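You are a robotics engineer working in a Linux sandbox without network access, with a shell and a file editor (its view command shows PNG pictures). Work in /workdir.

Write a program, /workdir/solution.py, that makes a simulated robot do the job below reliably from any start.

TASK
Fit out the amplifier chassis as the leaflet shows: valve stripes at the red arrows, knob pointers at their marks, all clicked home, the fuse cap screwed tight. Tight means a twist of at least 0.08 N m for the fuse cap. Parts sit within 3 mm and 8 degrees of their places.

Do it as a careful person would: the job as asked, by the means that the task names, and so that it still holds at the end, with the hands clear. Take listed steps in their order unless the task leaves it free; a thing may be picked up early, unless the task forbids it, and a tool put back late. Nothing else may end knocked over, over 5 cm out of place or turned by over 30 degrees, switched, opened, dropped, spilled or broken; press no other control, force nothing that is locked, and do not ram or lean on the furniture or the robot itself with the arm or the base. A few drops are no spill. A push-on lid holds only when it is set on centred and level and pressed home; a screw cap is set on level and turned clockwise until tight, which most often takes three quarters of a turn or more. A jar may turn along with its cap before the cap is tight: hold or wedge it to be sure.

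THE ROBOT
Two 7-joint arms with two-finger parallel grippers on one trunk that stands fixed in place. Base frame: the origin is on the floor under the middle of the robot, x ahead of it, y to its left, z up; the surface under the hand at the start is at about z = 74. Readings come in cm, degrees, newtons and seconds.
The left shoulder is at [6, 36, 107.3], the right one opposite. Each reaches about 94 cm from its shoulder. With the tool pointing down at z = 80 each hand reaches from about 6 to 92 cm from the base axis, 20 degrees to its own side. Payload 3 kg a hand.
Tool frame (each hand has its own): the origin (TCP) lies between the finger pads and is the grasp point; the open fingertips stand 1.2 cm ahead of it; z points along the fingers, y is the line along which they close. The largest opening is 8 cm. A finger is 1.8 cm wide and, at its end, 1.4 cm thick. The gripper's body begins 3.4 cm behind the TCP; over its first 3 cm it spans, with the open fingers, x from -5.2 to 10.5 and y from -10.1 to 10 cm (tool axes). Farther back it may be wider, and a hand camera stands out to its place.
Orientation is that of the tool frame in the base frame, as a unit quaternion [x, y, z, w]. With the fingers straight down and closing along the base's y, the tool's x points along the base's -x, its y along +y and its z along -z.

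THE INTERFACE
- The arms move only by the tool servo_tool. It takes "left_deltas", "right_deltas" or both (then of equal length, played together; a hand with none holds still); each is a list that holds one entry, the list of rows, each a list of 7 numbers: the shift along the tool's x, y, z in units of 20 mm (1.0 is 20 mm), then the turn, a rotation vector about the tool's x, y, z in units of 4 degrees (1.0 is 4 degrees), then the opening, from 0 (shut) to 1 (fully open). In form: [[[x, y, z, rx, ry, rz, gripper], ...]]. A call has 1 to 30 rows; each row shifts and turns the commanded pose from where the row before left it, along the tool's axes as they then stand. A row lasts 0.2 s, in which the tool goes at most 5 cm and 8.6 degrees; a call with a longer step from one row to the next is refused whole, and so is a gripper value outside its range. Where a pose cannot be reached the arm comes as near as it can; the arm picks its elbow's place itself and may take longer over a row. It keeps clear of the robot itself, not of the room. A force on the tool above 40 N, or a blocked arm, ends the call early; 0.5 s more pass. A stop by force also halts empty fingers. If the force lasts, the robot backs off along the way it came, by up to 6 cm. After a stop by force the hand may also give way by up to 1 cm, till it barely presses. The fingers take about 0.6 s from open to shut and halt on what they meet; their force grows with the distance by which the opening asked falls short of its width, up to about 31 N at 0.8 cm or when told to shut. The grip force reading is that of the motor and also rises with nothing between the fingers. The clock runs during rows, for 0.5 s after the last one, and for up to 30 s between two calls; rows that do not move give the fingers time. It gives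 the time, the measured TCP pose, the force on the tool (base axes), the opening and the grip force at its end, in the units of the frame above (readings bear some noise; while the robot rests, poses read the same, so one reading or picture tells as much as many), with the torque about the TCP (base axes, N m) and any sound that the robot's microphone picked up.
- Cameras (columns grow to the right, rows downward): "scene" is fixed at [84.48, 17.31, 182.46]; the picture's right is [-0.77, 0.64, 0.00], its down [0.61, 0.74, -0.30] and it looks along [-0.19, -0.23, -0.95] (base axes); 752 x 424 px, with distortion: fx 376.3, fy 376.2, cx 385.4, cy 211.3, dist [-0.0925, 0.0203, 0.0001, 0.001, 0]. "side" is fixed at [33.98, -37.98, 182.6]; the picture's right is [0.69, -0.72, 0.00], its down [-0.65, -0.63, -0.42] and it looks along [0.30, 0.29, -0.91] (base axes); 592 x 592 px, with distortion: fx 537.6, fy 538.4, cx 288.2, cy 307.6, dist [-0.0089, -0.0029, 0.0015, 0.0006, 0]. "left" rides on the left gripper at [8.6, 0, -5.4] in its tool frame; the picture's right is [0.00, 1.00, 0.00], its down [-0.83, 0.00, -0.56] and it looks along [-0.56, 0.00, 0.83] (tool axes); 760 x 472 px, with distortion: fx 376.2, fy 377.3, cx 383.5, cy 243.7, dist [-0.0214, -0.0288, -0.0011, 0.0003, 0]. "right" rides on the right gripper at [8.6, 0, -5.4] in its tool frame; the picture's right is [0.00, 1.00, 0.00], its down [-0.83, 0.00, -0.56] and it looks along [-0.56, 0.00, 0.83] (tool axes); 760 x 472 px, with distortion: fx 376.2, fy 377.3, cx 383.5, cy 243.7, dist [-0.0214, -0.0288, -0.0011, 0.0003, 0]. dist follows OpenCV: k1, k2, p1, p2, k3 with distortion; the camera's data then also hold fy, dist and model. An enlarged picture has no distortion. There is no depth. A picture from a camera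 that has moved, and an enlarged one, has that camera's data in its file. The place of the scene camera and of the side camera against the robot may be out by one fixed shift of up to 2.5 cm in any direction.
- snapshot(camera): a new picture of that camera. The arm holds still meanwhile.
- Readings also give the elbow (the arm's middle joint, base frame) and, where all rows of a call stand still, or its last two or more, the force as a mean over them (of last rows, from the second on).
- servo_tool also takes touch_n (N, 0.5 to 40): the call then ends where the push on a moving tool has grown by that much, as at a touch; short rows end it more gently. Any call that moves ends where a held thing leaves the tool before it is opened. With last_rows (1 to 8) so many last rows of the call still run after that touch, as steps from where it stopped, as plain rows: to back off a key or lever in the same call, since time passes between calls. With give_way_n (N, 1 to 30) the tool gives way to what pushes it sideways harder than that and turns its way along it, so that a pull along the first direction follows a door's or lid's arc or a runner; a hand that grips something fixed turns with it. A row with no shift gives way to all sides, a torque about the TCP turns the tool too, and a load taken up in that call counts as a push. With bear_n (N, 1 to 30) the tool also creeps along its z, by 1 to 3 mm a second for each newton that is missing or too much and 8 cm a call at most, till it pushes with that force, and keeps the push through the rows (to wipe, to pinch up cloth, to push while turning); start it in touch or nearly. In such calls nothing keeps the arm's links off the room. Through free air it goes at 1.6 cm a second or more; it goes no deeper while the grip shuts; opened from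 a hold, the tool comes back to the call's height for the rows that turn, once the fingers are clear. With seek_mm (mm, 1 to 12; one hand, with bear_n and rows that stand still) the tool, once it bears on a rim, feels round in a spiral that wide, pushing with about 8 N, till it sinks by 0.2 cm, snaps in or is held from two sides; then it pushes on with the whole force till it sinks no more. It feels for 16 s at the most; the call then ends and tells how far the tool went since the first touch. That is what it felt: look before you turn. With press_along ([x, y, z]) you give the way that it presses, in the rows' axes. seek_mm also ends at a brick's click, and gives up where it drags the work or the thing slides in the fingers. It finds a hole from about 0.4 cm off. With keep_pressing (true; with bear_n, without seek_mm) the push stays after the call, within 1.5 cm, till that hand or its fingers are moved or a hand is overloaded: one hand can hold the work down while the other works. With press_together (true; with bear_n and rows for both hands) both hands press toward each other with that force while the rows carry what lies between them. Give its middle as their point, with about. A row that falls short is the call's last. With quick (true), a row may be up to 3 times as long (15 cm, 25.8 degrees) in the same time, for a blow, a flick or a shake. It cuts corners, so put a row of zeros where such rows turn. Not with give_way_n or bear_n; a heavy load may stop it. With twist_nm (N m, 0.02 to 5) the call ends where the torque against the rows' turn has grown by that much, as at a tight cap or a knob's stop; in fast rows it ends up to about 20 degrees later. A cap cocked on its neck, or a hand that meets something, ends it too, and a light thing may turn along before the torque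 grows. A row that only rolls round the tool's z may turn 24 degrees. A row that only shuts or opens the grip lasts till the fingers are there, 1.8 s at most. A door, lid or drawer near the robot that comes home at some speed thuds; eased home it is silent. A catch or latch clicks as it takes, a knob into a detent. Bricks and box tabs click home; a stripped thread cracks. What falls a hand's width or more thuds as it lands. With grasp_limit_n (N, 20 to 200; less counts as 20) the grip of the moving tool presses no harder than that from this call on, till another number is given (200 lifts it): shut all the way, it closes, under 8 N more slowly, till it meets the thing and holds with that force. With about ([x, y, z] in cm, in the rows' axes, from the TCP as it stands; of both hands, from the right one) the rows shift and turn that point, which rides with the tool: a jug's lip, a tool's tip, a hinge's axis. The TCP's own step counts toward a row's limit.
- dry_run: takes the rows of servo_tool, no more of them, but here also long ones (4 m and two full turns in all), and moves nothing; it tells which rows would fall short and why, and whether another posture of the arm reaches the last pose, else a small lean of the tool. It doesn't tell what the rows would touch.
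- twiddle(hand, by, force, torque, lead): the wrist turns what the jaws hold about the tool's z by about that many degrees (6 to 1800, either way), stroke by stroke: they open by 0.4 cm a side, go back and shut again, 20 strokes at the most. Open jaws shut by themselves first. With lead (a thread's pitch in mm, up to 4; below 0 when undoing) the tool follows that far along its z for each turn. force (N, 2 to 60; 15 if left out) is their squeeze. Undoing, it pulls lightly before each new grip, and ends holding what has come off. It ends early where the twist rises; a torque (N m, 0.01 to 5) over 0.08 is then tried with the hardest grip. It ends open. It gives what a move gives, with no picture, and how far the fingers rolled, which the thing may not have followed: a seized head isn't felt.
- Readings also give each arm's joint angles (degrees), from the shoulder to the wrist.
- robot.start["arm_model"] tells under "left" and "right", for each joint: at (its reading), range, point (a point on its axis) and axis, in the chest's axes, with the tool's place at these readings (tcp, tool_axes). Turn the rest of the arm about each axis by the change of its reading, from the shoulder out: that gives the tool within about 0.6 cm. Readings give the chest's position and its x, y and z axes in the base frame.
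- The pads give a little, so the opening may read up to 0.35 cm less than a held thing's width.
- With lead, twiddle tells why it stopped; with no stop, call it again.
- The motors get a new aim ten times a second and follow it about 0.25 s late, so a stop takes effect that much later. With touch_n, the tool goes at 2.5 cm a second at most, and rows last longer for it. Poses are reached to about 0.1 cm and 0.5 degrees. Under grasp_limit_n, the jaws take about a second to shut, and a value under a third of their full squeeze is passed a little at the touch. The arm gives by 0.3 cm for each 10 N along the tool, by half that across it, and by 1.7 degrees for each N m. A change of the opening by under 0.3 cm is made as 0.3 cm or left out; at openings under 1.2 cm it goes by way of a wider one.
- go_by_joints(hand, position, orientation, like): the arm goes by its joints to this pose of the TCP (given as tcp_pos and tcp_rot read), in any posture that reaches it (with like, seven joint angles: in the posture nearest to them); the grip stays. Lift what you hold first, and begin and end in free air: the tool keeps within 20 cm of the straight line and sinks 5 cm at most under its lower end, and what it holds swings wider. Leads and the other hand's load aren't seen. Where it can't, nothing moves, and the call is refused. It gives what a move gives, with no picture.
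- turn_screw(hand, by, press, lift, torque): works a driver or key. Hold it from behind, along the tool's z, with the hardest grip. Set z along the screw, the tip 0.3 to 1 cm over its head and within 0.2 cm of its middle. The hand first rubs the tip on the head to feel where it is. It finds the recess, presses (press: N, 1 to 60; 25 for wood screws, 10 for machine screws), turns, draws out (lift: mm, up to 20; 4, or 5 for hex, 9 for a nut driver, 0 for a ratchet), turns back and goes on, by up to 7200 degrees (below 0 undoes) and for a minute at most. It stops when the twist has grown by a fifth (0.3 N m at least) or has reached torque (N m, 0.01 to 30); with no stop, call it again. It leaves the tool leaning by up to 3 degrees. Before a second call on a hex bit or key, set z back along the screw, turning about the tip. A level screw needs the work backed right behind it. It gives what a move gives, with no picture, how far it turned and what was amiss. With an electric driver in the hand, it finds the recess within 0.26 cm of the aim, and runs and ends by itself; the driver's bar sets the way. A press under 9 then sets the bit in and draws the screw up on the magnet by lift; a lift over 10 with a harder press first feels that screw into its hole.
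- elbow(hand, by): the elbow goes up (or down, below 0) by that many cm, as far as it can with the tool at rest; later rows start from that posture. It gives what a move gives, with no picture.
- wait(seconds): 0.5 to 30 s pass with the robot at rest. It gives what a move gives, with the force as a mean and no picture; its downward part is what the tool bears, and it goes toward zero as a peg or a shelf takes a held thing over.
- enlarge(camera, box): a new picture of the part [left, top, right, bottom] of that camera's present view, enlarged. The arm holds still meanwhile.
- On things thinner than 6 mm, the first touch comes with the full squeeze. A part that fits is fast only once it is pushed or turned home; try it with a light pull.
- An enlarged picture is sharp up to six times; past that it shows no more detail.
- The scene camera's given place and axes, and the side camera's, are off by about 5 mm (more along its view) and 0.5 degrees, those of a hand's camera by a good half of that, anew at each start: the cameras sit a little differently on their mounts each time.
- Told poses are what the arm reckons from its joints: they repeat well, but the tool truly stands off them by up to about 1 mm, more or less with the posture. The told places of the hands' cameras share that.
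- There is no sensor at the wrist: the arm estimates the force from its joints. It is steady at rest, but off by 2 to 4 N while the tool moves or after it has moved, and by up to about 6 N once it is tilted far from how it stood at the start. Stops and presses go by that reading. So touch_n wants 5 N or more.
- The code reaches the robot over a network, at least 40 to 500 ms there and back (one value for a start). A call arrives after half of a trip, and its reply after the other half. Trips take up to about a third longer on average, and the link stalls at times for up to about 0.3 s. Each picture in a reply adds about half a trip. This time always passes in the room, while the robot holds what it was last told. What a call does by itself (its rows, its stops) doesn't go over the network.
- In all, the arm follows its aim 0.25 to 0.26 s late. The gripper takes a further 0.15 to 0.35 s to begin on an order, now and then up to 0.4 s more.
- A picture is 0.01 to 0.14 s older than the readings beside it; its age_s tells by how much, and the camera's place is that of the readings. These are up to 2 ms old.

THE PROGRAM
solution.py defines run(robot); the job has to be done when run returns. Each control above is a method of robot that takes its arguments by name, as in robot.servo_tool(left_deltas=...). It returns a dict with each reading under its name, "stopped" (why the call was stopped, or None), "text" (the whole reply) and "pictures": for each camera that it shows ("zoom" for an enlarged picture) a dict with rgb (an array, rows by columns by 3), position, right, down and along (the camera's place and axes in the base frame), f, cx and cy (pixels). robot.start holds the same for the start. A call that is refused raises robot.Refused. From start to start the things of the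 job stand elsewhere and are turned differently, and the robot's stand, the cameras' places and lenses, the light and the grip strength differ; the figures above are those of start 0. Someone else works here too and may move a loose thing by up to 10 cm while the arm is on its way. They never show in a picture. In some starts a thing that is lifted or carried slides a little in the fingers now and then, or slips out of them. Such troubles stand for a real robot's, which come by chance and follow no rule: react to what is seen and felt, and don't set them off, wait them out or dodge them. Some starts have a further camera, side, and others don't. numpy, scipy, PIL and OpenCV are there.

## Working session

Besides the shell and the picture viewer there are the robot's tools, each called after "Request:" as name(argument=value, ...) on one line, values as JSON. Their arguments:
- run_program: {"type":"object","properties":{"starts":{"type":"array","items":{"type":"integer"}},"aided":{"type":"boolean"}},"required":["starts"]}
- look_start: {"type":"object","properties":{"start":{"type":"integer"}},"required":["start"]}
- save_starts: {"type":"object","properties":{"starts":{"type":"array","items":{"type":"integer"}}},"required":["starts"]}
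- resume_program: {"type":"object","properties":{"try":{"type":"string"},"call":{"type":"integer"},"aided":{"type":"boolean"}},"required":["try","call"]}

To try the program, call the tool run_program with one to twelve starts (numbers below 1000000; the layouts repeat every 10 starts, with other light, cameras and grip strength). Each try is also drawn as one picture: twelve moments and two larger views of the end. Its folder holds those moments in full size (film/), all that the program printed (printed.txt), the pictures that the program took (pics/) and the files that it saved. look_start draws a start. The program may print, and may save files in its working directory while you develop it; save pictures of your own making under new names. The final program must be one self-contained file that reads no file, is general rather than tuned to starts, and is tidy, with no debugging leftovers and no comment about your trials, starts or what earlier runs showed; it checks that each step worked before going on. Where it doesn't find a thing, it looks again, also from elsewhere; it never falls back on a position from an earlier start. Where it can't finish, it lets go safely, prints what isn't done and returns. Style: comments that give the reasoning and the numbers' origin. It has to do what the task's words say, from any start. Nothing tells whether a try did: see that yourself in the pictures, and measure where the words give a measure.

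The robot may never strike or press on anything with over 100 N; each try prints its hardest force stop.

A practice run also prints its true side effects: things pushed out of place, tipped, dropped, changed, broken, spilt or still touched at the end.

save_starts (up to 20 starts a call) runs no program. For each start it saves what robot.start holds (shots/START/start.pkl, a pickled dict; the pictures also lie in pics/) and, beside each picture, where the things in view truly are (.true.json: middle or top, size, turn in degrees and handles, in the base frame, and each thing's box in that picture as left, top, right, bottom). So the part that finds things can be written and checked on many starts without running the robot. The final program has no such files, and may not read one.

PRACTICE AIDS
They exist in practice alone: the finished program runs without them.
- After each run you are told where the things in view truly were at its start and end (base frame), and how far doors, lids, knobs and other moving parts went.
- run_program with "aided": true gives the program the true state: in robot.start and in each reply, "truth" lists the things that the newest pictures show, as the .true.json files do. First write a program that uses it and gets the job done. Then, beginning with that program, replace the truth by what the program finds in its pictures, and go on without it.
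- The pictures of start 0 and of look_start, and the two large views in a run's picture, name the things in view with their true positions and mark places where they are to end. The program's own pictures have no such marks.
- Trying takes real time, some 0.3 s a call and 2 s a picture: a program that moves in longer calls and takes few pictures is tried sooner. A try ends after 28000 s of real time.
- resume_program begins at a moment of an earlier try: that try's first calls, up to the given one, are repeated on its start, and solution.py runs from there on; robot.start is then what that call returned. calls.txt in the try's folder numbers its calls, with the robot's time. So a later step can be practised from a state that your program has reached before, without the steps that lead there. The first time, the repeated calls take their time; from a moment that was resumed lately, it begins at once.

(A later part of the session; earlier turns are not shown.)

```bash
cd /workdir && ls src keep && cat build.sh && wc -l src/*.py && diff -r src keep/src_049 | head -300
```

```text
keep:
final_037.py
final_043.py
final_049.py
src_021
src_030
src_031
src_033
src_034
src_037
src_043
src_049

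src:
10_base.py
20_shapes.py
25_things.py
30_view.py
40_bench.py
50_arm.py
60_plan.py
70_scout.py
80_job.py
#!/bin/bash
# build.sh [final | experiment file]
cd /workdir
if [ "$1" = final ]; then cat src/[0-9]*.py > solution.py; else cat src/[0-9]*.py dev/devtail.py $1 > solution.py; fi
python3 -m py_compile solution.py && wc -l solution.py
   109 src/10_base.py
   126 src/20_shapes.py
   156 src/25_things.py
   240 src/30_view.py
   458 src/40_bench.py
   215 src/50_arm.py
   342 src/60_plan.py
   166 src/70_scout.py
   339 src/80_job.py
  2151 total
diff -r src/60_plan.py keep/src_049/60_plan.py
57c57
<         ways = [(skew, roll, 0.0) for skew in (0.0, 10.0, -10.0, 18.0, -18.0, 25.0, -25.0) for roll in (0.0, 6.0, -6.0)]
---
>         ways = [(skew, roll, 0.0) for skew in (0.0, 10.0, -10.0, 18.0, -18.0) for roll in (0.0, 6.0, -6.0)]
280c280,281
<         spin, *lean, aside, pinch = grid([0, 90, 180, 270], *[np.arange(-30, 31, 5)] * 2, np.linspace(-1.0, 1.0, 5), [0.0, 0.5, 1.0]).T
---
>         # The fingertips come down to 0.3 cm under its axis, or stay as far over it to pass above a rack.
>         spin, *lean, aside, height = grid([0, 90, 180, 270], *[np.arange(-30, 31, 5)] * 2, np.linspace(-1.0, 1.0, 5), [-0.3, 0.0, 0.3]).T
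282,284d282
<         # The fingertips come down to 0.3 cm under its axis, with 0.7 cm to spare behind it.  At a pinch
<         # they stay 0.3 cm over its axis, which lets them pass above a rack, and come twice as near.
<         height, spare = 0.6 * pinch - 0.3, 0.7 - 0.35 * pinch
286c284
<         for skew, end in grid([0.0, square] if abs(square) < 35.0 else [0.0], [1, -1]) if abs(axis[2]) < 0.2 else ():
---
>         for skew, end in grid([0.0, square] if abs(square) < 25.0 else [0.0], [1, -1]) if abs(axis[2]) < 0.2 else ():
290,296c288,292
<             skin = carry(tools, fingers(0.0)) - behind
<             tools = shifted(tools, -np.outer(np.where(skin[..., 2] < self.kind.radius, skin @ along, 0.0).max(1), along))  # just in touch
<             starts = shifted(tools, -np.outer(spare, along))
<             costs = self.room.costs(self.arms, starts, 0.0, self.kind, self.pose)
<             doubts = 2.0 * np.abs(aside) + 3.0 * pinch + 0.2 * abs(skew) + self.room.misgivings(starts)
<             live, takings = np.isfinite(costs).any(0), [self.taking.min()]
<             tools, starts, costs, doubts = tools[live], starts[live], costs[:, live], doubts[live]
---
>             skin = carry(tools, fingers(0.0)) - behind  # they keep 0.7 cm from its end on the way down
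>             tools = shifted(tools, np.outer(-0.7 - np.where(skin[..., 2] < self.kind.radius, skin @ along, 0.0).max(1), along))
>             costs, takings = self.room.costs(self.arms, tools, 0.0, self.kind, self.pose), []
>             live = np.isfinite(costs).any(0)
>             tools, costs, doubts = tools[live], costs[:, live], (2.0 * np.abs(aside) + 4.0 * (height + 0.3))[live]
299,301c295,298
<                     costs = np.maximum(costs, self.room.costs(self.arms, shifted(tools, way * along), 0.0))
<                 totals = costs / 2 + doubts + 0.4 * way
<                 if totals.min() >= (best.cost if best else np.inf) or way > 1 and not self.room.admits(self.kind, shifted(self.pose, (way - 0.7) * along)):
---
>                     costs = np.maximum(costs, self.room.costs(self.arms, shifted(tools, (way + 0.7) * along), 0.0))
>                 totals = costs / 2 + doubts + 0.4 * way + 0.2 * abs(skew)
>                 pose = shifted(self.pose, way * along)
>                 if totals.min() >= (best.cost if best else np.inf) or way > 2 and not self.room.admits(self.kind, shifted(pose, -0.5 * along)):
303,305d299
<                 takings.append(self.room.table(self.arms, self.kind, shifted(self.pose, way * along)).min())
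<                 if np.isinf(takings[-1]) and (snatch := self.snatch(way * along)):
<                     takings[-1] = snatch.cost
306a301
>                 takings.append(self.room.table(self.arms, self.kind, pose).min())
308c303
<                 if way > 1 and np.isfinite(takings[-2]) and cost < (best.cost if best else np.inf):
---
>                 if way > 2 and np.isfinite(takings[-2]) and cost < (best.cost if best else np.inf):
310c305
<                     best = Move(cost, self.arms[arm], shifted(self.part.pose, step), starts[k], shifted(tools[k], step), 0.0, 0.0)
---
>                     best = Move(cost, self.arms[arm], shifted(self.part.pose, step), tools[k], shifted(tools[k], step + 0.7 * along), 0.0, 0.0)
313,320c308,312
<     def snatch(self, shift=np.zeros(3)):
<         """For a lying part, shifted by that much: the best grasp that is askew or at its very end, or None.
< 
<         That only serves to get it into the open.  The pads turn it square as they shut.
<         """
<         (low, high, radius), pose, axis = self.kind.body[-1], shifted(self.pose, shift), axis_of(self.pose)
<         skew, spin, station, roll, pitch, bite = grid([0, 15, -15, 25, -25, 35, -35, 42, -42], [0, 180], np.linspace(-1.0, 1.0, 7),
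<                                                       np.arange(-12, 13, 6), np.arange(-45, 46, 7.5), [0.4, 0.9]).T
---
>     def snatch(self):
>         """For a lying part where the wide hand has no room across it: the best grasp askew, or None.  The pads then turn it."""
>         (low, high, radius), axis = self.kind.body[-1], axis_of(self.pose)
>         skew, spin, station, roll, pitch, bite = grid([-42, -35, -25, -15, 15, 25, 35, 42], [0, 180], np.linspace(-1.0, 1.0, 5),
>                                                       np.arange(-18, 19, 6), np.arange(-45, 46, 7.5), [0.4, 0.9]).T
322c314
<         play = (high - low) / 2 + 0.5 - (radius * sin + 0.9) / cos  # a pad's edge may lie 0.5 cm beyond its end
---
>         play = (high - low) / 2 - 0.3 - (radius * sin + 0.9) / cos  # the pads' edges meet it at least 0.3 cm from its ends
325,327c317,318
<         tools = frame(axes, place_of(pose) + np.outer(low / 2 + station * play, axis)) @ frame(place=np.outer(-bite, UP))
<         costs = self.room.costs(self.arms, tools, openings, self.kind, pose) + self.room.misgivings(tools)
<         costs += 1.5 * DETOUR + 0.1 * np.abs(skew) + 2.0 * (bite + np.abs(station))
---
>         tools = frame(axes, self.part.place + np.outer(low / 2 + station * play, axis)) @ frame(place=np.outer(-bite, UP))
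>         costs = self.room.costs(self.arms, tools, openings, self.kind, self.pose) + self.room.misgivings(tools) + 0.1 * np.abs(skew) + 2.0 * bite
diff -r src/80_job.py keep/src_049/80_job.py
239,241c239,240
<         rough = min(filter(None, (planner.shove(), planner.snatch())), key=lambda move: move.cost, default=None)
<         if rough and (move is None or rough.cost + DETOUR / 2 < planner.taking.min()):
<             return part, rough
---
>         if (shove := planner.shove()) and (move is None or shove.cost + DETOUR / 2 < planner.taking.min()):
>             return part, shove
243a243,244
>         if move := planner.snatch():
>             return part, move
257d257
<         self.bench.failures.append(move.start)  # it counts as one until the part has been pushed or taken
259,261c259,260
<             self.shove(part, move)
<             self.bench.failures.pop()
<             return
---
>             return self.shove(part, move)
>         self.bench.failures.append(move.start)  # it counts as one until the part has been taken
```

```bash
cd /workdir && cat src/60_plan.py
```

```text
# ---------------------------------------------------------------------------------------------
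# Planning.  The hand comes to each part and leaves it straight up and down, so a height map of
# the bench tells which poses are free.
# ---------------------------------------------------------------------------------------------

SPINS = np.arange(0.0, 360.0, 10.0)
MARGINS = (0.12, 0.5, 0.9, 1.4, 2.0)                # room kept around things, from tight to ample
CRAMP = np.array([np.inf, 6.0, 2.5, 1.0, 0.0])      # the cost of having none, the least, ... of that room
DETOUR = 8.0                                        # the cost of putting a part down on the way
AWKWARD = 10.0                                      # the cost from which it may pay to make room before taking a part
SHOVE = 6                                           # how far a part is pushed along before it is looked at again
EASY = np.array([52.0, 0.0, 74.0])                  # a point that both hands reach in nearly any pose


@dataclass
class Grasps:
    """All the ways to take a kind of part."""
    poses: np.ndarray        # of the tool in the part's frame, by spin about its axis and by grasp
    widths: np.ndarray
    openings: np.ndarray     # of the fingers as they come and go
    costs: np.ndarray
    risks: np.ndarray        # costs for each cm that the part is carried


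@lru_cache(maxsize=None)
def grasps_of(kind):
    """The fingers close across the part, pitched from its top (0) to its foot (180), or on its ends."""
    found = []
    pitches = np.r_[np.arange(0.0, 61.0, 7.5), np.arange(75.0, 166.0, 15.0), 127.5, 142.5]
    for pitch, station in itertools.product(np.r_[pitches, -pitches[1:], 180.0], kind.stations):
        if abs(pitch) > 90.0 and kind.topsy:
            station = kind.length - station
        low, high, radius = next(stretch for stretch in kind.body if station < stretch[1])
        line_of_touch = np.arange(low, min(high, kind.length - 0.5 * bool(kind.shape.dome)), 0.05)
        axes = turn([0.0, pitch, 0.0]) @ DOWN
        cos, sin = np.abs(heading(pitch)[:2])
        # The bite is how far the axis passes ahead of the TCP.  For a lying part it follows from
        # how far the pad's leading corner (0.95 aside, 1.2 ahead) may dig past the axis.  The
        # fingertips are rounded: with hardly any dig they hold a thick part but ride up a thin one.
        digs = np.array([radius - 0.2, 0.3] + [0.08, -0.1] * bool(cos < 0.01 and radius > 1.3) if sin > 0.4 else [])
        for bite in np.unique(np.r_[0.0, 0.5, 1.2 - (digs - 0.95 * cos) / max(sin, 0.4)].clip(0.0).round(2)):
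            tcp = station * UP - bite * axes[:, 2]
            x, _, z = ((np.outer(line_of_touch, UP) - tcp) @ axes).T
            touch = 0.05 * np.sum((np.abs(x) < 0.95) & (z > -0.7) & (z < (1.35 if cos < 0.01 else 1.25)))
            dig = (1.2 - bite) * sin + 0.95 * cos
            if touch >= min(0.7, 1.2 * radius):
                cost = 2.5 * max(1.9 - touch, 0.0) + 12.0 * max(0.6 - dig, 0.0) + 0.4 * bite
                # At the limit of reach it takes finer steps, of spin and along it, to get at a lying part.
                shallow = dig < 0.31 and sin > 0.8 and station > kind.length / 2 > 3.5
                steps = grid([0.0, 3.3, 6.7] if dig < 0.1 else [0.0], [0.0, -0.33, -0.67] if shallow else [0.0])
                found += [(frame(yawed(spin)) @ frame(axes, tcp + (shift - kind.length / 2) * UP), 2 * radius, cost, 0.04 + max(0.3 - dig, 0.0))
                          for spin, shift in steps]
    if 3.0 < kind.length < 7.0 and kind.radius > 0.5:
        # Taken by its ends it still holds when the pads come somewhat askew or off its middle.
        ways = [(skew, roll, 0.0) for skew in (0.0, 10.0, -10.0, 18.0, -18.0, 25.0, -25.0) for roll in (0.0, 6.0, -6.0)]
        ways += [(skew, 0.0, aside) for skew in (0.0, 7.0, -7.0) for aside in (0.45, -0.45)]
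        for side, (skew, roll, aside), bite in itertools.product((90.0, -90.0), ways, (0.3, 0.6)):
            axes = turn([0.0, 90.0, 0.0]) @ DOWN @ yawed(side + skew) @ turn([roll, 0.0, 0.0])
            cost = 4.0 + bite + 0.03 * skew ** 2 + 0.2 * abs(roll) + 4.0 * abs(aside)
            found.append((frame(axes, axes @ [aside, 0.0, -bite]), kind.length, cost, 0.04))
    poses, widths, costs, risks = (np.array(column * 2) for column in zip(*found))
    snug = np.arange(len(poses)) >= len(found)  # each grasp with 1 cm to spare on each side, and with 0.4
    return Grasps(frame(yawed(SPINS))[:, None] @ poses, widths, np.minimum(widths + np.where(snug, 0.8, 2.0), 8.0), costs + 1.5 * snug, risks)


class Room:
    """The free space over the bench, with one part left out: the one that is to be moved."""

    def __init__(self, bench, *without):
        self.bench, self.heights = bench, np.maximum(bench.fixed, bench.supports(fittings=True))
        for part in bench.parts:
            if part not in without:
                raise_over(self.heights, part.kind, part.pose)
        things = (self.heights > bench.ground + 0.05).astype(np.float32)
        discs = [cv2.getStructuringElement(cv2.MORPH_ELLIPSE, (2 * round(margin / CELL) + 1,) * 2) for margin in MARGINS]
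        self.grown = np.dstack([cv2.dilate(self.heights + 0.4 * (margin - 0.2) * things, disc) + 0.04 for margin, disc in zip(MARGINS, discs)])
        # If nothing else will do, a fingertip may come down until it touches a holder.
        self.grown[..., 0] -= 0.25 * np.any([np.abs(self.grown[..., 0] - pose[2, 3]) < 0.1 for _, pose in bench.holders], axis=0)

    def admits(self, kind, pose):
        """Whether a part can be pushed to this pose.  It may brush a wall, which then guides it."""
        core = kind.hull(pose @ np.diag([0.6, 0.6, 1.0, 1.0]))
        return np.all(self.heights[cells_of(core)] < core[:, 2])

    def cramp(self, points, rank, itself):
        """How many of the margins each set of points keeps; the body's rank is one above the fingers'."""
        cells, z = cells_of(points), points[..., 2]
        room = np.min(z[..., None] - self.grown[..., rank:rank + 4][cells], axis=-2)
        return np.sum(room > rank * np.array([0.1, 0.4, 0.7, 1.0]), axis=-1) * np.all(itself[cells] < z - 0.4 * rank, axis=-1)

    def costs(self, arms, tools, openings, kind=None, pose=None):
        """For each arm the cost of each pose of the tool, around a part of some kind at some pose."""
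        itself = np.zeros(MAP_SIZE, np.float32)
        if kind:
            raise_over(itself, kind, pose)
        shape, openings = tools.shape[:-2], np.broadcast_to(openings, tools.shape[:-2]).ravel()
        tools = tools.reshape(-1, 4, 4).astype(np.float32)
        lean, roll = angle_between(axis_of(tools), -UP), np.abs(angle_between(tools[:, :3, 1], UP) - 90.0)
        live = np.flatnonzero((lean < 61.0) & (roll < 31.0))
        kept = self.cramp(carry(tools[live], fingers(openings[live]).astype(np.float32)), 0, itself)
        live, kept = live[kept > 0], kept[kept > 0]
        kept = np.minimum(kept, self.cramp(carry(tools[live], BODY.astype(np.float32)), 1, itself))
        live, kept = live[kept > 0], kept[kept > 0]
        costs = np.full((len(arms), len(tools)), np.inf)
        for row, arm in zip(costs, arms) if len(live) else ():
            strain, wrist = arm.posture(tools[live])
            strain = np.maximum(strain, arm.posture(shifted(tools[live], 7.0 * UP))[0])
            row[live] = CRAMP[np.minimum(kept, self.cramp(wrist, 1, itself))] + 3.0 * strain + (lean[live] / 30.0) ** 2 + (roll[live] / 10.0) ** 2
        return costs.reshape((len(arms),) + shape)

    def misgivings(self, tools):
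        """A cost for each pose of the tool that is like one at which a grasp went wrong, as it is likely to do so again."""
        costs = 0.0
        for failure in self.bench.failures:
            unlike = norm(place_of(tools) - place_of(failure)) + angle_between(axis_of(tools), axis_of(failure)) / 10.0
            costs += DETOUR * np.exp(-unlike ** 2) * dot(tools[..., :3, 1], failure[:3, 1]) ** 8
        return costs

    def table(self, arms, kind, pose):
        """The costs by arm, spin and grasp for taking a part at a pose, or for leaving it there."""
        grasps = grasps_of(kind)
        tools = pose @ grasps.poses
        return self.costs(arms, tools, grasps.openings, kind, pose) + grasps.costs / 2 + self.misgivings(tools)

    def shortfall(self, arm, tools, load=True):
        """By how much each pose of the tool lies too low for a passage with what the hand holds."""
        points = np.r_[fingers(arm.opening), fingers(max(arm.aperture, arm.opening)), BODY]
        if arm.load and load:
            points = np.r_[points, arm.load.kind.hull(arm.hold)]
        points = np.concatenate([carry(tools, points), arm.posture(tools)[1]], axis=-2)
        return (self.grown[..., -1][cells_of(points)] + 1.0 - points[..., 2]).max(-1)

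    def hidden(self, points, eyes):
        """For each eye the share of these points that something hides from it."""
        rays = points[:, None] + unit(eyes[:, None] - points)[:, :, None] * np.arange(1.0, 14.0)[:, None]
        return np.mean(np.any(rays[..., 2] < self.heights[cells_of(rays)], axis=-1), axis=-1)

    def route(self, arm, goal):
        """Straight up, across as low as is safe (a part that slips then falls least), and straight down."""
        direct = arm.between(arm.tool, goal, 1.0)
        needed = direct[:, 2, 3] + self.shortfall(arm, direct).clip(0.0)
        needed = ndimage.maximum_filter1d(needed, 7)  # the arm lags and so cuts corners
        ridge = np.minimum(np.maximum.accumulate(needed), np.maximum.accumulate(needed[::-1])[::-1])
        ridge = np.max(ridge[:, None] - 0.7 * np.abs(np.subtract.outer(*[np.arange(len(ridge))] * 2)), axis=0)
        across = shifted(direct, np.outer(ridge - direct[:, 2, 3], UP))
        across = across[np.unique(np.r_[0:len(across):2, len(across) - 1])]
        return np.concatenate([arm.between(direct[0], across[0], 2.0), across, arm.between(across[-1], goal, 2.0)])

    def open_spots(self, places, shunned=None):
        """Open spots on the bare, level table or mat: near these places, and where both arms reach well.

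        They lie out of a hand's way from a shunned place.
        """
        bench, anchors = self.bench, [*places, *(EASY + [0.0, y, 0.0] for y in (0.0, 20.0, -20.0))]
        free = CELL * cv2.distanceTransform(((self.heights < bench.ground + 0.05) & bench.bare).astype(np.uint8), cv2.DIST_L2, 3)
        level = cv2.morphologyEx(bench.ground, cv2.MORPH_GRADIENT, np.ones((25, 25))) == 0
        cells = np.argwhere((level & (free > 4.0))[:cells_of(EASY + 28.0)[0]])  # farther out a hand has to lean to reach
        spots = np.c_[CORNER + CELL * cells, bench.ground[tuple(cells.T)]]
        merit, chosen = np.minimum(free[tuple(cells.T)], 11.0), []
        if shunned is not None:
            merit = merit - 40.0 * (norm(spots - shunned) < 16.0)
        for anchor in anchors if len(spots) else ():
            chosen.append(spots[np.argmax(merit - 0.35 * norm((spots - anchor)[:, :2]))])
            merit = merit - 20.0 * (norm(spots - chosen[-1]) < 5.0)
        return chosen

    def rest_for(self, arm):
        """The best pose in which an arm can leave what it holds, as it holds it; None if there is none."""
        kind, pose = arm.load.kind, arm.tool @ arm.hold
        along, goals = axis_of(pose), []
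        ways = [(unit(along * [1, 1, 0] + 1e-6), kind.radius), (UP, kind.length / 2)] + [(-UP, kind.length / 2)] * kind.topsy
        for spot, (axis, height) in itertools.product(self.open_spots([place_of(pose)] * 2), ways):
            goals.append(frame(turn(swing(along, axis)) @ pose[:3, :3], spot + height * UP))
        choices = []
        for goal in goals:
            spun = frame(yawed(SPINS) @ goal[:3, :3], place_of(goal))
            costs = self.costs([arm], spun @ np.linalg.inv(arm.hold), min(arm.opening + 2.0, 8.0))[0]
            choices.append((costs.min() + 0.1 * norm(place_of(goal) - place_of(pose)), spun[costs.argmin()]))
        cost, goal = min(choices, key=lambda choice: choice[0], default=(np.inf, None))
        return goal if np.isfinite(cost) else None


@dataclass
class Move:
    """An arm takes a part with the tool at one pose and lets go of it with the tool at another."""
    cost: float
    arm: Arm
    pose: np.ndarray         # of the part at the end; None where it may be put down anywhere
    start: np.ndarray
    end: np.ndarray
    width: float             # 0 where the shut fingers only push the part along
    opening: float
    seat: Seat = None        # None where the part is only put down


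class Planner:
    """Finds the next move that brings a part nearer to its seat."""

    def __init__(self, bench, arms, part, seat, *ignored):
        self.arms, self.part, self.kind, self.seat = arms, part, part.kind, seat
        self.room, self.grasps = Room(bench, part, *ignored), grasps_of(part.kind)
        self.pose, self.shunned = part.pose, None
        if part.tilt > 45.0:  # spin its frame so that some grasps come from straight above
            self.pose = part.pose @ frame(yawed(bearing(part.pose[2, :3])))
        self.keyed = bool(self.kind.mark) and part.marked and part.tilt <= 45.0
        self.taking = self.room.table(arms, self.kind, self.pose)

    def effort(self):
        """A rough cost, for choosing among parts of one kind."""
        return self.taking.min() + DETOUR * (self.part.tilt > 6.0)

    @cached_property
    def seating(self):
        pose = self.seat.pose(self.room.bench.chassis)
        costs = self.room.table(self.arms, self.kind, pose)
        eyes = place_of(pose @ self.grasps.poses @ self.arms[0].lens) + 2.5 * UP  # the camera should see the part on its way in
        costs += 5.0 * self.room.hidden(carry(pose, [self.kind.length / 2 * UP]), eyes.reshape(-1, 3)).reshape(costs.shape[1:])
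        lean = angle_between(axis_of(self.grasps.poses[0]), -UP)
        if self.kind is FUSE_CAP:  # it is screwed on about the tool's own axis, to and fro by 50 degrees
            return ndimage.maximum_filter1d(np.where(lean < 1.0, costs, np.inf), 11, axis=1, mode="wrap")
        return costs + (lean / 12.0) ** 2

    @cached_property
    def spots(self):
        return self.room.open_spots([self.part.place, place_of(self.seat.pose(self.room.bench.chassis))], self.shunned)

    @cached_property
    def stands(self):
        """The part upright on each open spot, with the costs there."""
        poses = [frame(place=spot + self.kind.length / 2 * UP) for spot in self.spots if self.kind.stands]
        return [(pose, self.room.table(self.arms, self.kind, pose)) for pose in poses]

    def move(self, pose, leaving, later, seat=None):
        """The best move to a pose.  later: the cost of the rest, for each spin that the part may get there."""
        spins = range(len(SPINS)) if np.ndim(later) else [0]
        going = self.taking + self.grasps.risks * norm(place_of(pose) - self.part.place)
        totals = np.array([going + np.roll(leaving, -k, axis=1) + np.ravel(later)[k] for k in spins], np.float32)
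        k, arm, spin, grasp = np.unravel_index(totals.argmin(), totals.shape)
        start, end = self.pose @ self.grasps.poses[spin, grasp], pose @ self.grasps.poses[(spin + k) % len(SPINS), grasp]
        return Move(totals.min(), self.arms[arm], end @ np.linalg.inv(start) @ self.part.pose, start, end,
                    self.grasps.widths[grasp], self.grasps.openings[grasp], seat)

    def home(self):
        """Straight to the seat.  A part that lies or leans is not known well enough for that."""
        if self.part.tilt > 6.0 and self.kind.stands or self.kind.mark and not self.keyed:
            return []
        return [self.move(self.seat.pose(self.room.bench.chassis), self.seating, 0.0 if self.keyed else np.zeros(len(SPINS)), self.seat)]

    def upright(self):
        """To stand on an open spot from which either arm can take it to the seat."""
        moves = []
        for pose, costs in self.stands:
            later = np.array([np.min(np.roll(costs, -k, axis=1) + self.seating) for k in range(len(SPINS))])
            later = later if self.keyed else np.full(len(SPINS), later.min())
            moves.append(self.move(pose, costs, DETOUR + later + 0.04 * norm(place_of(pose) - place_of(self.seat.pose(self.room.bench.chassis)))))
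        return moves

    def lying(self):
        """To lie on an open spot, turned so that it can be stood up from there."""
        onward = np.min([costs.min(1) for _, costs in self.stands] or [self.seating.min(1)], axis=0)
        moves = []
        for spot, along in itertools.product(self.spots[::2], heading(np.arange(0.0, 360.0, 45.0))):
            pose = frame(np.transpose([UP, np.cross(along, UP), along]), spot + self.kind.radius * UP)
            costs = self.room.table(self.arms, self.kind, pose)
            later = np.min(costs.min(1) + onward)
            if self.part.tilt > 135.0:  # off its head it may go to any lie, and be turned from there
                later = min(later, 4 * DETOUR + costs.min())
            moves.append(self.move(pose, costs, np.full(len(SPINS), 2 * DETOUR + 5.0 + later)))
        for spot in self.spots if self.part.tilt > 135.0 else ():  # or, as it stands, to where the hand has more room to lean
            pose = frame(DOWN, spot + self.kind.length / 2 * UP)
            if norm(spot - self.part.place) > 8.0:
                moves.append(self.move(pose, self.room.table(self.arms, self.kind, pose), np.full(len(SPINS), 10 * DETOUR + norm(spot - EASY))))
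        return moves

    def shove(self):
        """For a lying part: the best push along itself or along a wall, towards where it is easier to take, or None."""
        best, axis = None, axis_of(self.pose)
        spin, *lean, aside, pinch = grid([0, 90, 180, 270], *[np.arange(-30, 31, 5)] * 2, np.linspace(-1.0, 1.0, 5), [0.0, 0.5, 1.0]).T
        aside = aside * np.where(spin % 180 == 0, 1.0, 0.5)  # the shut fingers are 2.8 by 1.8 cm
        # The fingertips come down to 0.3 cm under its axis, with 0.7 cm to spare behind it.  At a pinch
        # they stay 0.3 cm over its axis, which lets them pass above a rack, and come twice as near.
        height, spare = 0.6 * pinch - 0.3, 0.7 - 0.35 * pinch
        square = wrap(4 * (bearing(self.room.bench.chassis[:3, 0]) - bearing(axis))) / 4  # the racks stand square to the chassis
        for skew, end in grid([0.0, square] if abs(square) < 35.0 else [0.0], [1, -1]) if abs(axis[2]) < 0.2 else ():
            along, behind = heading(bearing(-end * axis) + skew), self.part.place + end * self.kind.length / 2 * axis
            axes = turn(np.c_[(*lean, 0.0 * spin)]) @ yawed(bearing(along) + spin) @ DOWN
            tools = frame(axes, behind + np.outer(height, UP)) @ frame(place=aside[:, None] * heading(90.0 + spin) - 1.2 * UP)
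            skin = carry(tools, fingers(0.0)) - behind
            tools = shifted(tools, -np.outer(np.where(skin[..., 2] < self.kind.radius, skin @ along, 0.0).max(1), along))  # just in touch
            starts = shifted(tools, -np.outer(spare, along))
            costs = self.room.costs(self.arms, starts, 0.0, self.kind, self.pose)
            doubts = 2.0 * np.abs(aside) + 3.0 * pinch + 0.2 * abs(skew) + self.room.misgivings(starts)
            live, takings = np.isfinite(costs).any(0), [self.taking.min()]
            tools, starts, costs, doubts = tools[live], starts[live], costs[:, live], doubts[live]
            for way in range(1, 22) if live.any() else ():
                if way <= SHOVE:
                    costs = np.maximum(costs, self.room.costs(self.arms, shifted(tools, way * along), 0.0))
                totals = costs / 2 + doubts + 0.4 * way
                if totals.min() >= (best.cost if best else np.inf) or way > 1 and not self.room.admits(self.kind, shifted(self.pose, (way - 0.7) * along)):
                    break
                takings.append(self.room.table(self.arms, self.kind, shifted(self.pose, way * along)).min())
                if np.isinf(takings[-1]) and (snatch := self.snatch(way * along)):
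                    takings[-1] = snatch.cost
                # It ends a little off its aim, so the places 1 cm short of that and beyond it count too.
                cost = totals.min() + np.mean(np.minimum(takings[-3:], 4 * AWKWARD))
                if way > 1 and np.isfinite(takings[-2]) and cost < (best.cost if best else np.inf):
                    (arm, k), step = np.unravel_index(totals.argmin(), totals.shape), min(way - 1, SHOVE) * along
                    best = Move(cost, self.arms[arm], shifted(self.part.pose, step), starts[k], shifted(tools[k], step), 0.0, 0.0)
        return best

    def snatch(self, shift=np.zeros(3)):
        """For a lying part, shifted by that much: the best grasp that is askew or at its very end, or None.

        That only serves to get it into the open.  The pads turn it square as they shut.
        """
        (low, high, radius), pose, axis = self.kind.body[-1], shifted(self.pose, shift), axis_of(self.pose)
        skew, spin, station, roll, pitch, bite = grid([0, 15, -15, 25, -25, 35, -35, 42, -42], [0, 180], np.linspace(-1.0, 1.0, 7),
                                                      np.arange(-12, 13, 6), np.arange(-45, 46, 7.5), [0.4, 0.9]).T
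        cos, sin = np.abs(heading(skew)[:, :2]).T
        play = (high - low) / 2 + 0.5 - (radius * sin + 0.9) / cos  # a pad's edge may lie 0.5 cm beyond its end
        openings = np.minimum((2 * radius + 1.8 * sin) / cos + 1.2, 8.0)
        axes = yawed(bearing(axis) + skew + spin) @ turn(np.outer(roll, [1, 0, 0])) @ turn(np.outer(pitch, [0, 1, 0])) @ DOWN
        tools = frame(axes, place_of(pose) + np.outer(low / 2 + station * play, axis)) @ frame(place=np.outer(-bite, UP))
        costs = self.room.costs(self.arms, tools, openings, self.kind, pose) + self.room.misgivings(tools)
        costs += 1.5 * DETOUR + 0.1 * np.abs(skew) + 2.0 * (bite + np.abs(station))
        costs[:, (play < 0.0) | (abs(axis[2]) > 0.4)] = np.inf  # it may slope as it does on a rack's edge
        arm, k = np.unravel_index(costs.argmin(), costs.shape)
        return Move(costs.min(), self.arms[arm], None, tools[k], None, 2 * radius, openings[k]) if np.isfinite(costs.min()) else None

    def away_from(self, place):
        self.shunned = place
        return self.best(self.upright, self.lying)

    def best(self, *stages):
        """The cheapest move, or None.  Detours are only worked out where they may pay."""
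        moves = []
        for rank, stage in enumerate(stages or (self.home, self.upright, self.lying)):
            if np.isfinite(self.taking.min()) and all(move.cost > rank * DETOUR + self.taking.min() + 4.0 for move in moves):
                moves += [move for move in stage() if np.isfinite(move.cost)]
        return min(moves, key=lambda move: move.cost, default=None)
```

```bash
cd /workdir && cat src/80_job.py
```

```text
# ---------------------------------------------------------------------------------------------
# The job
# ---------------------------------------------------------------------------------------------

MOVES = 15               # tries for one seat; a lying part takes three moves when all goes well
TOUCH = 7.0              # a push that counts as a touch; the force reading drifts by up to 4 N
PRESS = 33.0             # push fits take up to 30 N, and the arm backs off at 40
TIGHT = 0.15             # N m for the cap, nearly twice what is asked for
PITCH = 0.15             # of its thread: it sinks by 0.3 cm in two turns
# Where a part is tried around its aim if it meets a rim, as the seats take their parts only from
# about 0.1 cm off: an even spiral, out to 0.27 cm along the line on which the fingers close and to
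# 0.43 across it, where neither the pads nor the hand's camera fix the part's place as well.
PROBES = 0.06 * np.sqrt(np.arange(32.0))[:, None] * heading(137.5 * np.arange(32.0)) * [0.8, 1.3, 0.0]


def squared(hold, endwise):
    """A part's pose in the tool's frame once the pads have centred it and, by its sides, turned it flat to them."""
    along = axis_of(hold) * [1, endwise, 1]
    return frame(turn(swing(axis_of(hold), along)) @ hold[:3, :3], place_of(hold) * [1, 0, 1])


class Job(Scout):

    # ---- taking and leaving

    def approach(self, part, move):
        """Come down around a part, after a last look at it from just above, and shut the fingers."""
        arm, kind = move.arm, part.kind
        rise = kind.hull(part.pose)[:, 2].max() + 1.5 - carry(move.start, fingers(move.opening))[:, 2].min()
        hover, planned = shifted(move.start, max(rise, 3.5) * UP), part.place
        arm.aperture = move.opening
        self.travel(arm, hover)
        view = arm.picture(part.place, kind.length + 6.0)
        self.bench.mask(view, part)
        pose, score = best_fit([view], kind.shape, part.pose[None], doubt((0.15, 0.15, 0.03), 0.5), (0.3, 0.2, 0.12))
        if part.hides:
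            pose = part.pose
        elif score < SURE or norm(place_of(pose) - part.place) > 0.25:
            pose = part.pose
            self.study(part)
            if norm(place_of(pose) - part.place) > 0.2 or angle_between(axis_of(pose), axis_of(part.pose)) > 5.0:
                raise Mishap(f"the {kind.name} has moved")
            self.travel(arm, hover)
        start = shifted(move.start, place_of(pose) - planned)
        arm.glide(shifted(start, 3.0 * UP))
        arm.glide(start, 0.3, touch_n=TOUCH)
        if arm.tool[2, 3] > start[2, 3] + 0.5:  # a finger that lands on the part itself stops higher up than that
            raise Lost(part, "or something next to it is in the fingers' way")
        arm.grip(0.0)
        endwise = move.width == kind.length
        if abs(arm.opening - move.width) > 0.5 + 0.2 * endwise or arm.opening < kind.radius:  # the pads give by up to 0.35 cm
            arm.grip(move.opening)
            raise Lost(part, "isn't between the fingers as it should be")
        arm.load, arm.touched, arm.hold = part, part, squared(np.linalg.inv(arm.tool) @ pose, endwise)

    def lift(self, arm, opening):
        part = arm.load
        if arm.glide(shifted(arm.tool, 1.6 * UP), 0.4, touch_n=20.0):
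            self.let_go(arm, opening)
            raise Lost(part, "didn't come up freely")
        part.seat, part.fast = None, False

    def aim(self, arm, goal, lift):
        """Hold the part that high over its goal, and take a picture that tells how it sits in the fingers."""
        kind = arm.load.kind
        self.travel(arm, shifted(goal @ np.linalg.inv(arm.hold), lift * UP))
        view = arm.picture(place_of(arm.tool @ arm.hold) - 0.25 * kind.length * UP, kind.length + 12.0)
        arm.hold = np.linalg.inv(arm.tool) @ fit_held(view, kind, arm.tool @ arm.hold)
        return view

    def let_go(self, arm, opening):
        """Open the fingers and rise until they are clear of the part."""
        part, arm.load = arm.load, None
        self.bench.put(part, arm.tool @ arm.hold)
        arm.grip(opening)
        rise = part.kind.hull(part.pose)[:, 2].max() + 1.5 - carry(arm.tool, fingers(opening))[:, 2].min()
        arm.glide(shifted(arm.tool, max(rise, 3.5) * UP), 1.0)

    def put_down(self, arm, goal, opening):
        self.aim(arm, goal, 1.8)
        # Short rows keep the touch light, although the stop takes effect 0.25 s late.
        arm.glide(shifted(goal @ np.linalg.inv(arm.hold), -0.9 * UP), 0.085, touch_n=5.0)
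        self.let_go(arm, opening)

    def put_aside(self, arm):
        """Put down what the hand holds, in any way in which it will rest."""
        if (goal := Room(self.bench, arm.load).rest_for(arm)) is None:
            raise Mishap(f"there is no room to put down the {arm.load.kind.name}")
        self.put_down(arm, goal, min(arm.opening + 2.0, 8.0))

    def shove(self, part, move):
        arm = move.arm
        arm.aperture = 0.0
        self.travel(arm, shifted(move.start, 4.0 * UP))
        if arm.glide(move.start, 0.3, touch_n=TOUCH) or arm.glide(move.end, 0.3, touch_n=2 * TOUCH):
            arm.glide(shifted(arm.tool, 4.0 * UP), 1.0)
            raise Lost(part, "can't be pushed along")
        arm.glide(shifted(arm.tool, 0.8 * unit(place_of(move.start) - place_of(move.end)) + 0.3 * UP), 0.5)
        arm.glide(shifted(arm.tool, 4.0 * UP), 1.0)
        part.pose = move.pose

    # ---- fitting

    def sight(self, arm, seat, spin):
        """The tool's pose for a part at home.  With part and chassis in one picture, the errors of arm and camera drop out."""
        view = self.aim(arm, seat.pose(self.bench.chassis, spin=spin), seat.mouth - seat.depth + 1.3)
        if seat.kind.mark == "pointer":  # a knob has flats, which the pads turn to themselves
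            arm.hold = arm.hold @ frame(yawed(pointer_skew(view, seat.kind, arm.tool @ arm.hold) or 0.0))
        self.bench.mask(view, arm.load)
        view.hide(arm.load.kind.hull(arm.tool @ arm.hold))
        if (chassis := sight_chassis(view, self.bench.chassis)) is None:
            raise Moved("the chassis isn't where it was")
        creep = np.linalg.inv(self.bench.chassis) @ chassis  # the pushes shift it a little
        self.bench.move_chassis(self.bench.chassis @ frame(yawed(0.5 * bearing(creep[:3, 0])), place_of(creep) * [0.5, 0.5, 0.0]))
        return seat.pose(chassis, spin=spin) @ np.linalg.inv(arm.hold)

    def press(self, arm, tool, seat):
        """Lower the part lightly and, unless it has met a rim, push it home."""
        arm.push(shifted(tool, -0.6 * UP), TOUCH)
        height = arm.tool[2, 3] - tool[2, 3]
        if not seat.clicks:
            arm.load.fast = height <= seat.entered
        elif height <= seat.entered:
            # A push bends the arm up by 0.05 cm for each N, and outwards by a quarter of that.
            inward = unit((arm.shoulder - place_of(tool)) * [1, 1, 0])
            arm.push(shifted(arm.tool, (1.7 + height) * (inward / 4.0 - UP)), PRESS)

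    def withdraw(self, arm, tool, seat):
        """Lift a part that hasn't gone in clear of its seat, as sliding on a rim would tilt it."""
        clear = frame(arm.tool[:3, :3], [*arm.tool[:2, 3], tool[2, 3] + seat.mouth - seat.depth + 0.7])
        if seat.kind is FUSE_CAP:  # a cap that resists has caught its thread
            arm.load.fast = bool(arm.glide(clear, 0.2, touch_n=10.0))
        else:
            arm.glide(clear, 0.5)

    def insert(self, arm, move):
        """Try the part at its aim and then around it."""
        seat, spin = move.seat, bearing((np.linalg.inv(self.bench.chassis) @ move.pose)[:3, 0])
        for number, probe in enumerate(PROBES):
            if number % 8 == 0:  # it may have slid in the fingers meanwhile
                aim = self.sight(arm, seat, spin)
                if angle_between(aim[:3, 1], move.end[:3, 1]) > 8.0 and np.isinf(Room(self.bench, arm.load).costs([arm], aim, move.opening)):
                    raise Mishap(f"the {seat.kind.name} has turned so far in the fingers that the hand has no room")
            tool = shifted(aim, yawed(bearing(aim[:3, 1])) @ probe)
            arm.glide(shifted(tool, (seat.mouth - seat.depth + 0.45) * UP), 0.5)
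            self.press(arm, tool, seat)
            if not arm.load.fast:
                self.withdraw(arm, tool, seat)
            if arm.load.fast:
                return
        raise Mishap(f"the {seat.kind.name} didn't go into its seat")

    def turn_cap(self, arm, way, most, torque):
        """Turn the cap on (way 1) or off (-1) until the twist has twice in a row reached that many N m.

        A stroke is 45 degrees, for which the hand has room.  Gives the number of those that went freely.
        """
        part, arm.load = arm.load, None
        start, strokes, stops = arm.tool, 0, 0
        while strokes < most and stops < 2:
            arm.reply = arm.robot.twiddle(hand=arm.side, by=45.0 * way, force=15.0, torque=torque, lead=10.0 * PITCH * way)
            stops = stops + 1 if "twist" in (arm.reply["stopped"] or "") else 0
            strokes += stops == 0
            arm.aperture = arm.opening
            arm.glide(shifted(start, -way * PITCH * strokes / 8.0 * UP))
        arm.load = part
        return strokes

    def screw_on(self, arm):
        """Whether the cap has come tight.  Its thread takes about two turns, or 16 strokes."""
        strokes = self.turn_cap(arm, 1, 30, TIGHT)
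        if strokes < 6:  # one that binds within three quarters of a turn may sit cocked: back it off and begin anew
            self.turn_cap(arm, -1, 20, 2.0 * TIGHT)
            strokes = self.turn_cap(arm, 1, 30, TIGHT)
        return 6 <= strokes < 30

    def install(self, arm, move):
        part, seat = arm.load, move.seat
        if part.seat:  # it may only have to be turned, set upright or pressed
            tool = move.pose @ np.linalg.inv(arm.hold)
            arm.glide(frame(tool[:3, :3], [*tool[:2, 3], arm.tool[2, 3]]), 0.5)
            self.press(arm, tool, seat)
            if not part.fast and part.hides:
                self.withdraw(arm, tool, seat)
            elif not part.fast:
                self.lift(arm, move.opening)
        if not part.fast:
            self.insert(arm, move)
        if seat.kind is FUSE_CAP:
            part.fast = self.screw_on(arm)
        self.let_go(arm, move.opening)
        if not part.hides:
            self.verify(part, seat, [arm.picture(part.place, part.kind.length + 6.0)])

    def verify(self, part, seat, views=()):
        """Look at a part that has been fitted.  Rework is a risk, so a fault has to show twice.

        In between the chassis is sighted anew: a part that clings to an opening finger drags it along.
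        """
        placing, fast = np.linalg.inv(self.bench.chassis) @ part.pose, part.fast
        with contextlib.suppress(Lost):
            self.study(part, views)
        if not self.is_home(part):
            part.pose, part.seat, part.fast = self.bench.chassis @ placing, seat, fast
            self.locate()
            self.study(part)

    def is_home(self, part):
        """Whether a part is fast, and well within the 8 degrees that are asked for.  Its seat leaves it 0.1 cm of play."""
        if not part.fast or part.hides:  # the cap's thread has drawn it to its place
            return part.fast
        error = np.linalg.inv(part.seat.pose(self.bench.chassis)) @ part.pose
        return (norm(error[:2, 3]) < 0.5 and abs(error[2, 3]) < 0.4 and part.tilt < part.seat.lean
                and (not part.kind.mark or part.marked and abs(bearing(error[:3, 0])) < 5.0))

    def is_done(self, seat):
        return any(part.seat is seat and self.is_home(part) for part in self.bench.parts)

    def choose(self, seat):
        """The part for a seat and its next move, or else a move that gets a neighbour out of its way."""
        parts = ([part for part in self.bench.parts if part.seat is seat]
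                 or [part for part in self.bench.parts if part.kind is seat.kind and not part.seat])
        if not parts:
            raise Missing(seat)
        part = min(parts, key=lambda part: Planner(self.bench, self.arms, part, seat).effort())
        if not part.seat:
            self.study(part)
        planner = Planner(self.bench, self.arms, part, seat)
        move, effort = planner.best(), planner.effort()
        if move and planner.taking.min() <= AWKWARD:
            return part, move
        near = [other for other in self.bench.parts if other is not part and not other.seat and norm(other.place - part.place) < 15.0]
        eased = {other: min(Planner(self.bench, self.arms, part, seat, other).effort(), 99.0) + 0.1 * norm(other.place - part.place) for other in near}
        near.sort(key=eased.get)
        if cleared := self.clear([other for other in near if eased[other] + DETOUR < min(effort, 99.0)], part):
            return cleared
        rough = min(filter(None, (planner.shove(), planner.snatch())), key=lambda move: move.cost, default=None)
        if rough and (move is None or rough.cost + DETOUR / 2 < planner.taking.min()):
            return part, rough
        if choice := (part, move) if move else self.clear(near, part):  # it may take more than one out of the way
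            return choice
        raise Stuck(f"the {part.kind.name} can't be taken")

    def clear(self, others, part):
        """The first of these parts that can be moved out of the way of another, with its move; else None."""
        for other in others:
            self.study(other)
            if move := Planner(self.bench, self.arms, other, next(seat for seat in SEATS if seat.kind is other.kind)).away_from(part.place):
                return other, move
        return None

    def advance(self, seat):
        """Make one move that brings a part nearer to this seat."""
        part, move = self.choose(seat)
        self.bench.failures.append(move.start)  # it counts as one until the part has been pushed or taken
        if not move.width:
            self.shove(part, move)
            self.bench.failures.pop()
            return
        self.approach(part, move)
        if not (move.seat and part.seat is move.seat):
            self.lift(move.arm, move.opening)
        self.bench.failures.pop()
        if move.seat:
            self.install(move.arm, move)
        elif move.pose is None:
            self.put_aside(move.arm)
        else:
            self.put_down(move.arm, move.pose, move.opening)

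    def recover(self, mishap):
        """Get the hands free, and find again whatever has gone astray."""
        for arm in self.arms:
            if arm.load:
                self.put_aside(arm)
        if isinstance(mishap, Moved):
            self.locate()
        if isinstance(mishap, (Missing, Moved)) or self.misses > 2:  # a search nearby then only turns up things that look like it
            self.misses = 0
            self.survey()
            if isinstance(mishap, Missing) and mishap.seat.kind is FUSE_CAP and all(part.kind is not FUSE_CAP for part in self.bench.parts):
                self.bench.parts.append(Part(FUSE_CAP, mishap.seat.pose(self.bench.chassis), mishap.seat))  # feel for it there
        elif mishap.place is not None:
            self.search_near(mishap.place)

    def attempt(self, step, *arguments):
        """Take a step, and if it goes wrong put things in order again, as far as that can be done.  Gives the mishaps."""
        mishaps = []
        for _ in range(4):
            try:
                step(*arguments)
                break
            except Mishap as mishap:
                print(f"Trouble: {mishap}.")
                mishaps.append(mishap)
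                step, arguments = self.recover, [mishap]
        return mishaps

    def fit(self, seat):
        covered = [other for other in SEATS[:SEATS.index(seat)] if other.spot == seat.spot]
        for _ in range(MOVES):
            if self.is_done(seat) or not all(map(self.is_done, covered)) or any(arm.load for arm in self.arms):
                break
            if any(isinstance(mishap, Stuck) for mishap in self.attempt(self.advance, seat)):
                break

    def inspect(self):
        """Look again at each part that shows: fitting its neighbours may have disturbed it."""
        for part in sorted(self.bench.parts, key=lambda part: -part.place[1]):
            if part.fast and part.kind not in (SMALL_VALVE, FUSE, FUSE_CAP):
                self.attempt(self.verify, part, part.seat)

    def finish(self):
        """Bring both hands clear of the work, and tell what isn't done."""
        for arm in self.arms:
            if arm.load:
                self.attempt(self.put_aside, arm)
            self.attempt(self.travel, arm, arm.home)
        for number, seat in enumerate(SEATS, 1):
            if not self.is_done(seat):
                print(f"Not done: step {number}, the {seat.kind.name}.")


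def run(robot):
    job = Job(robot)
    try:
        job.set_up()
        job.survey()
        for _ in range(3):
            for seat in SEATS:
                job.fit(seat)
            job.inspect()
            if all(map(job.is_done, SEATS)):
                break
    except (Mishap, robot.Refused) as trouble:
        print(f"Trouble: {trouble}.")
    job.finish()
```

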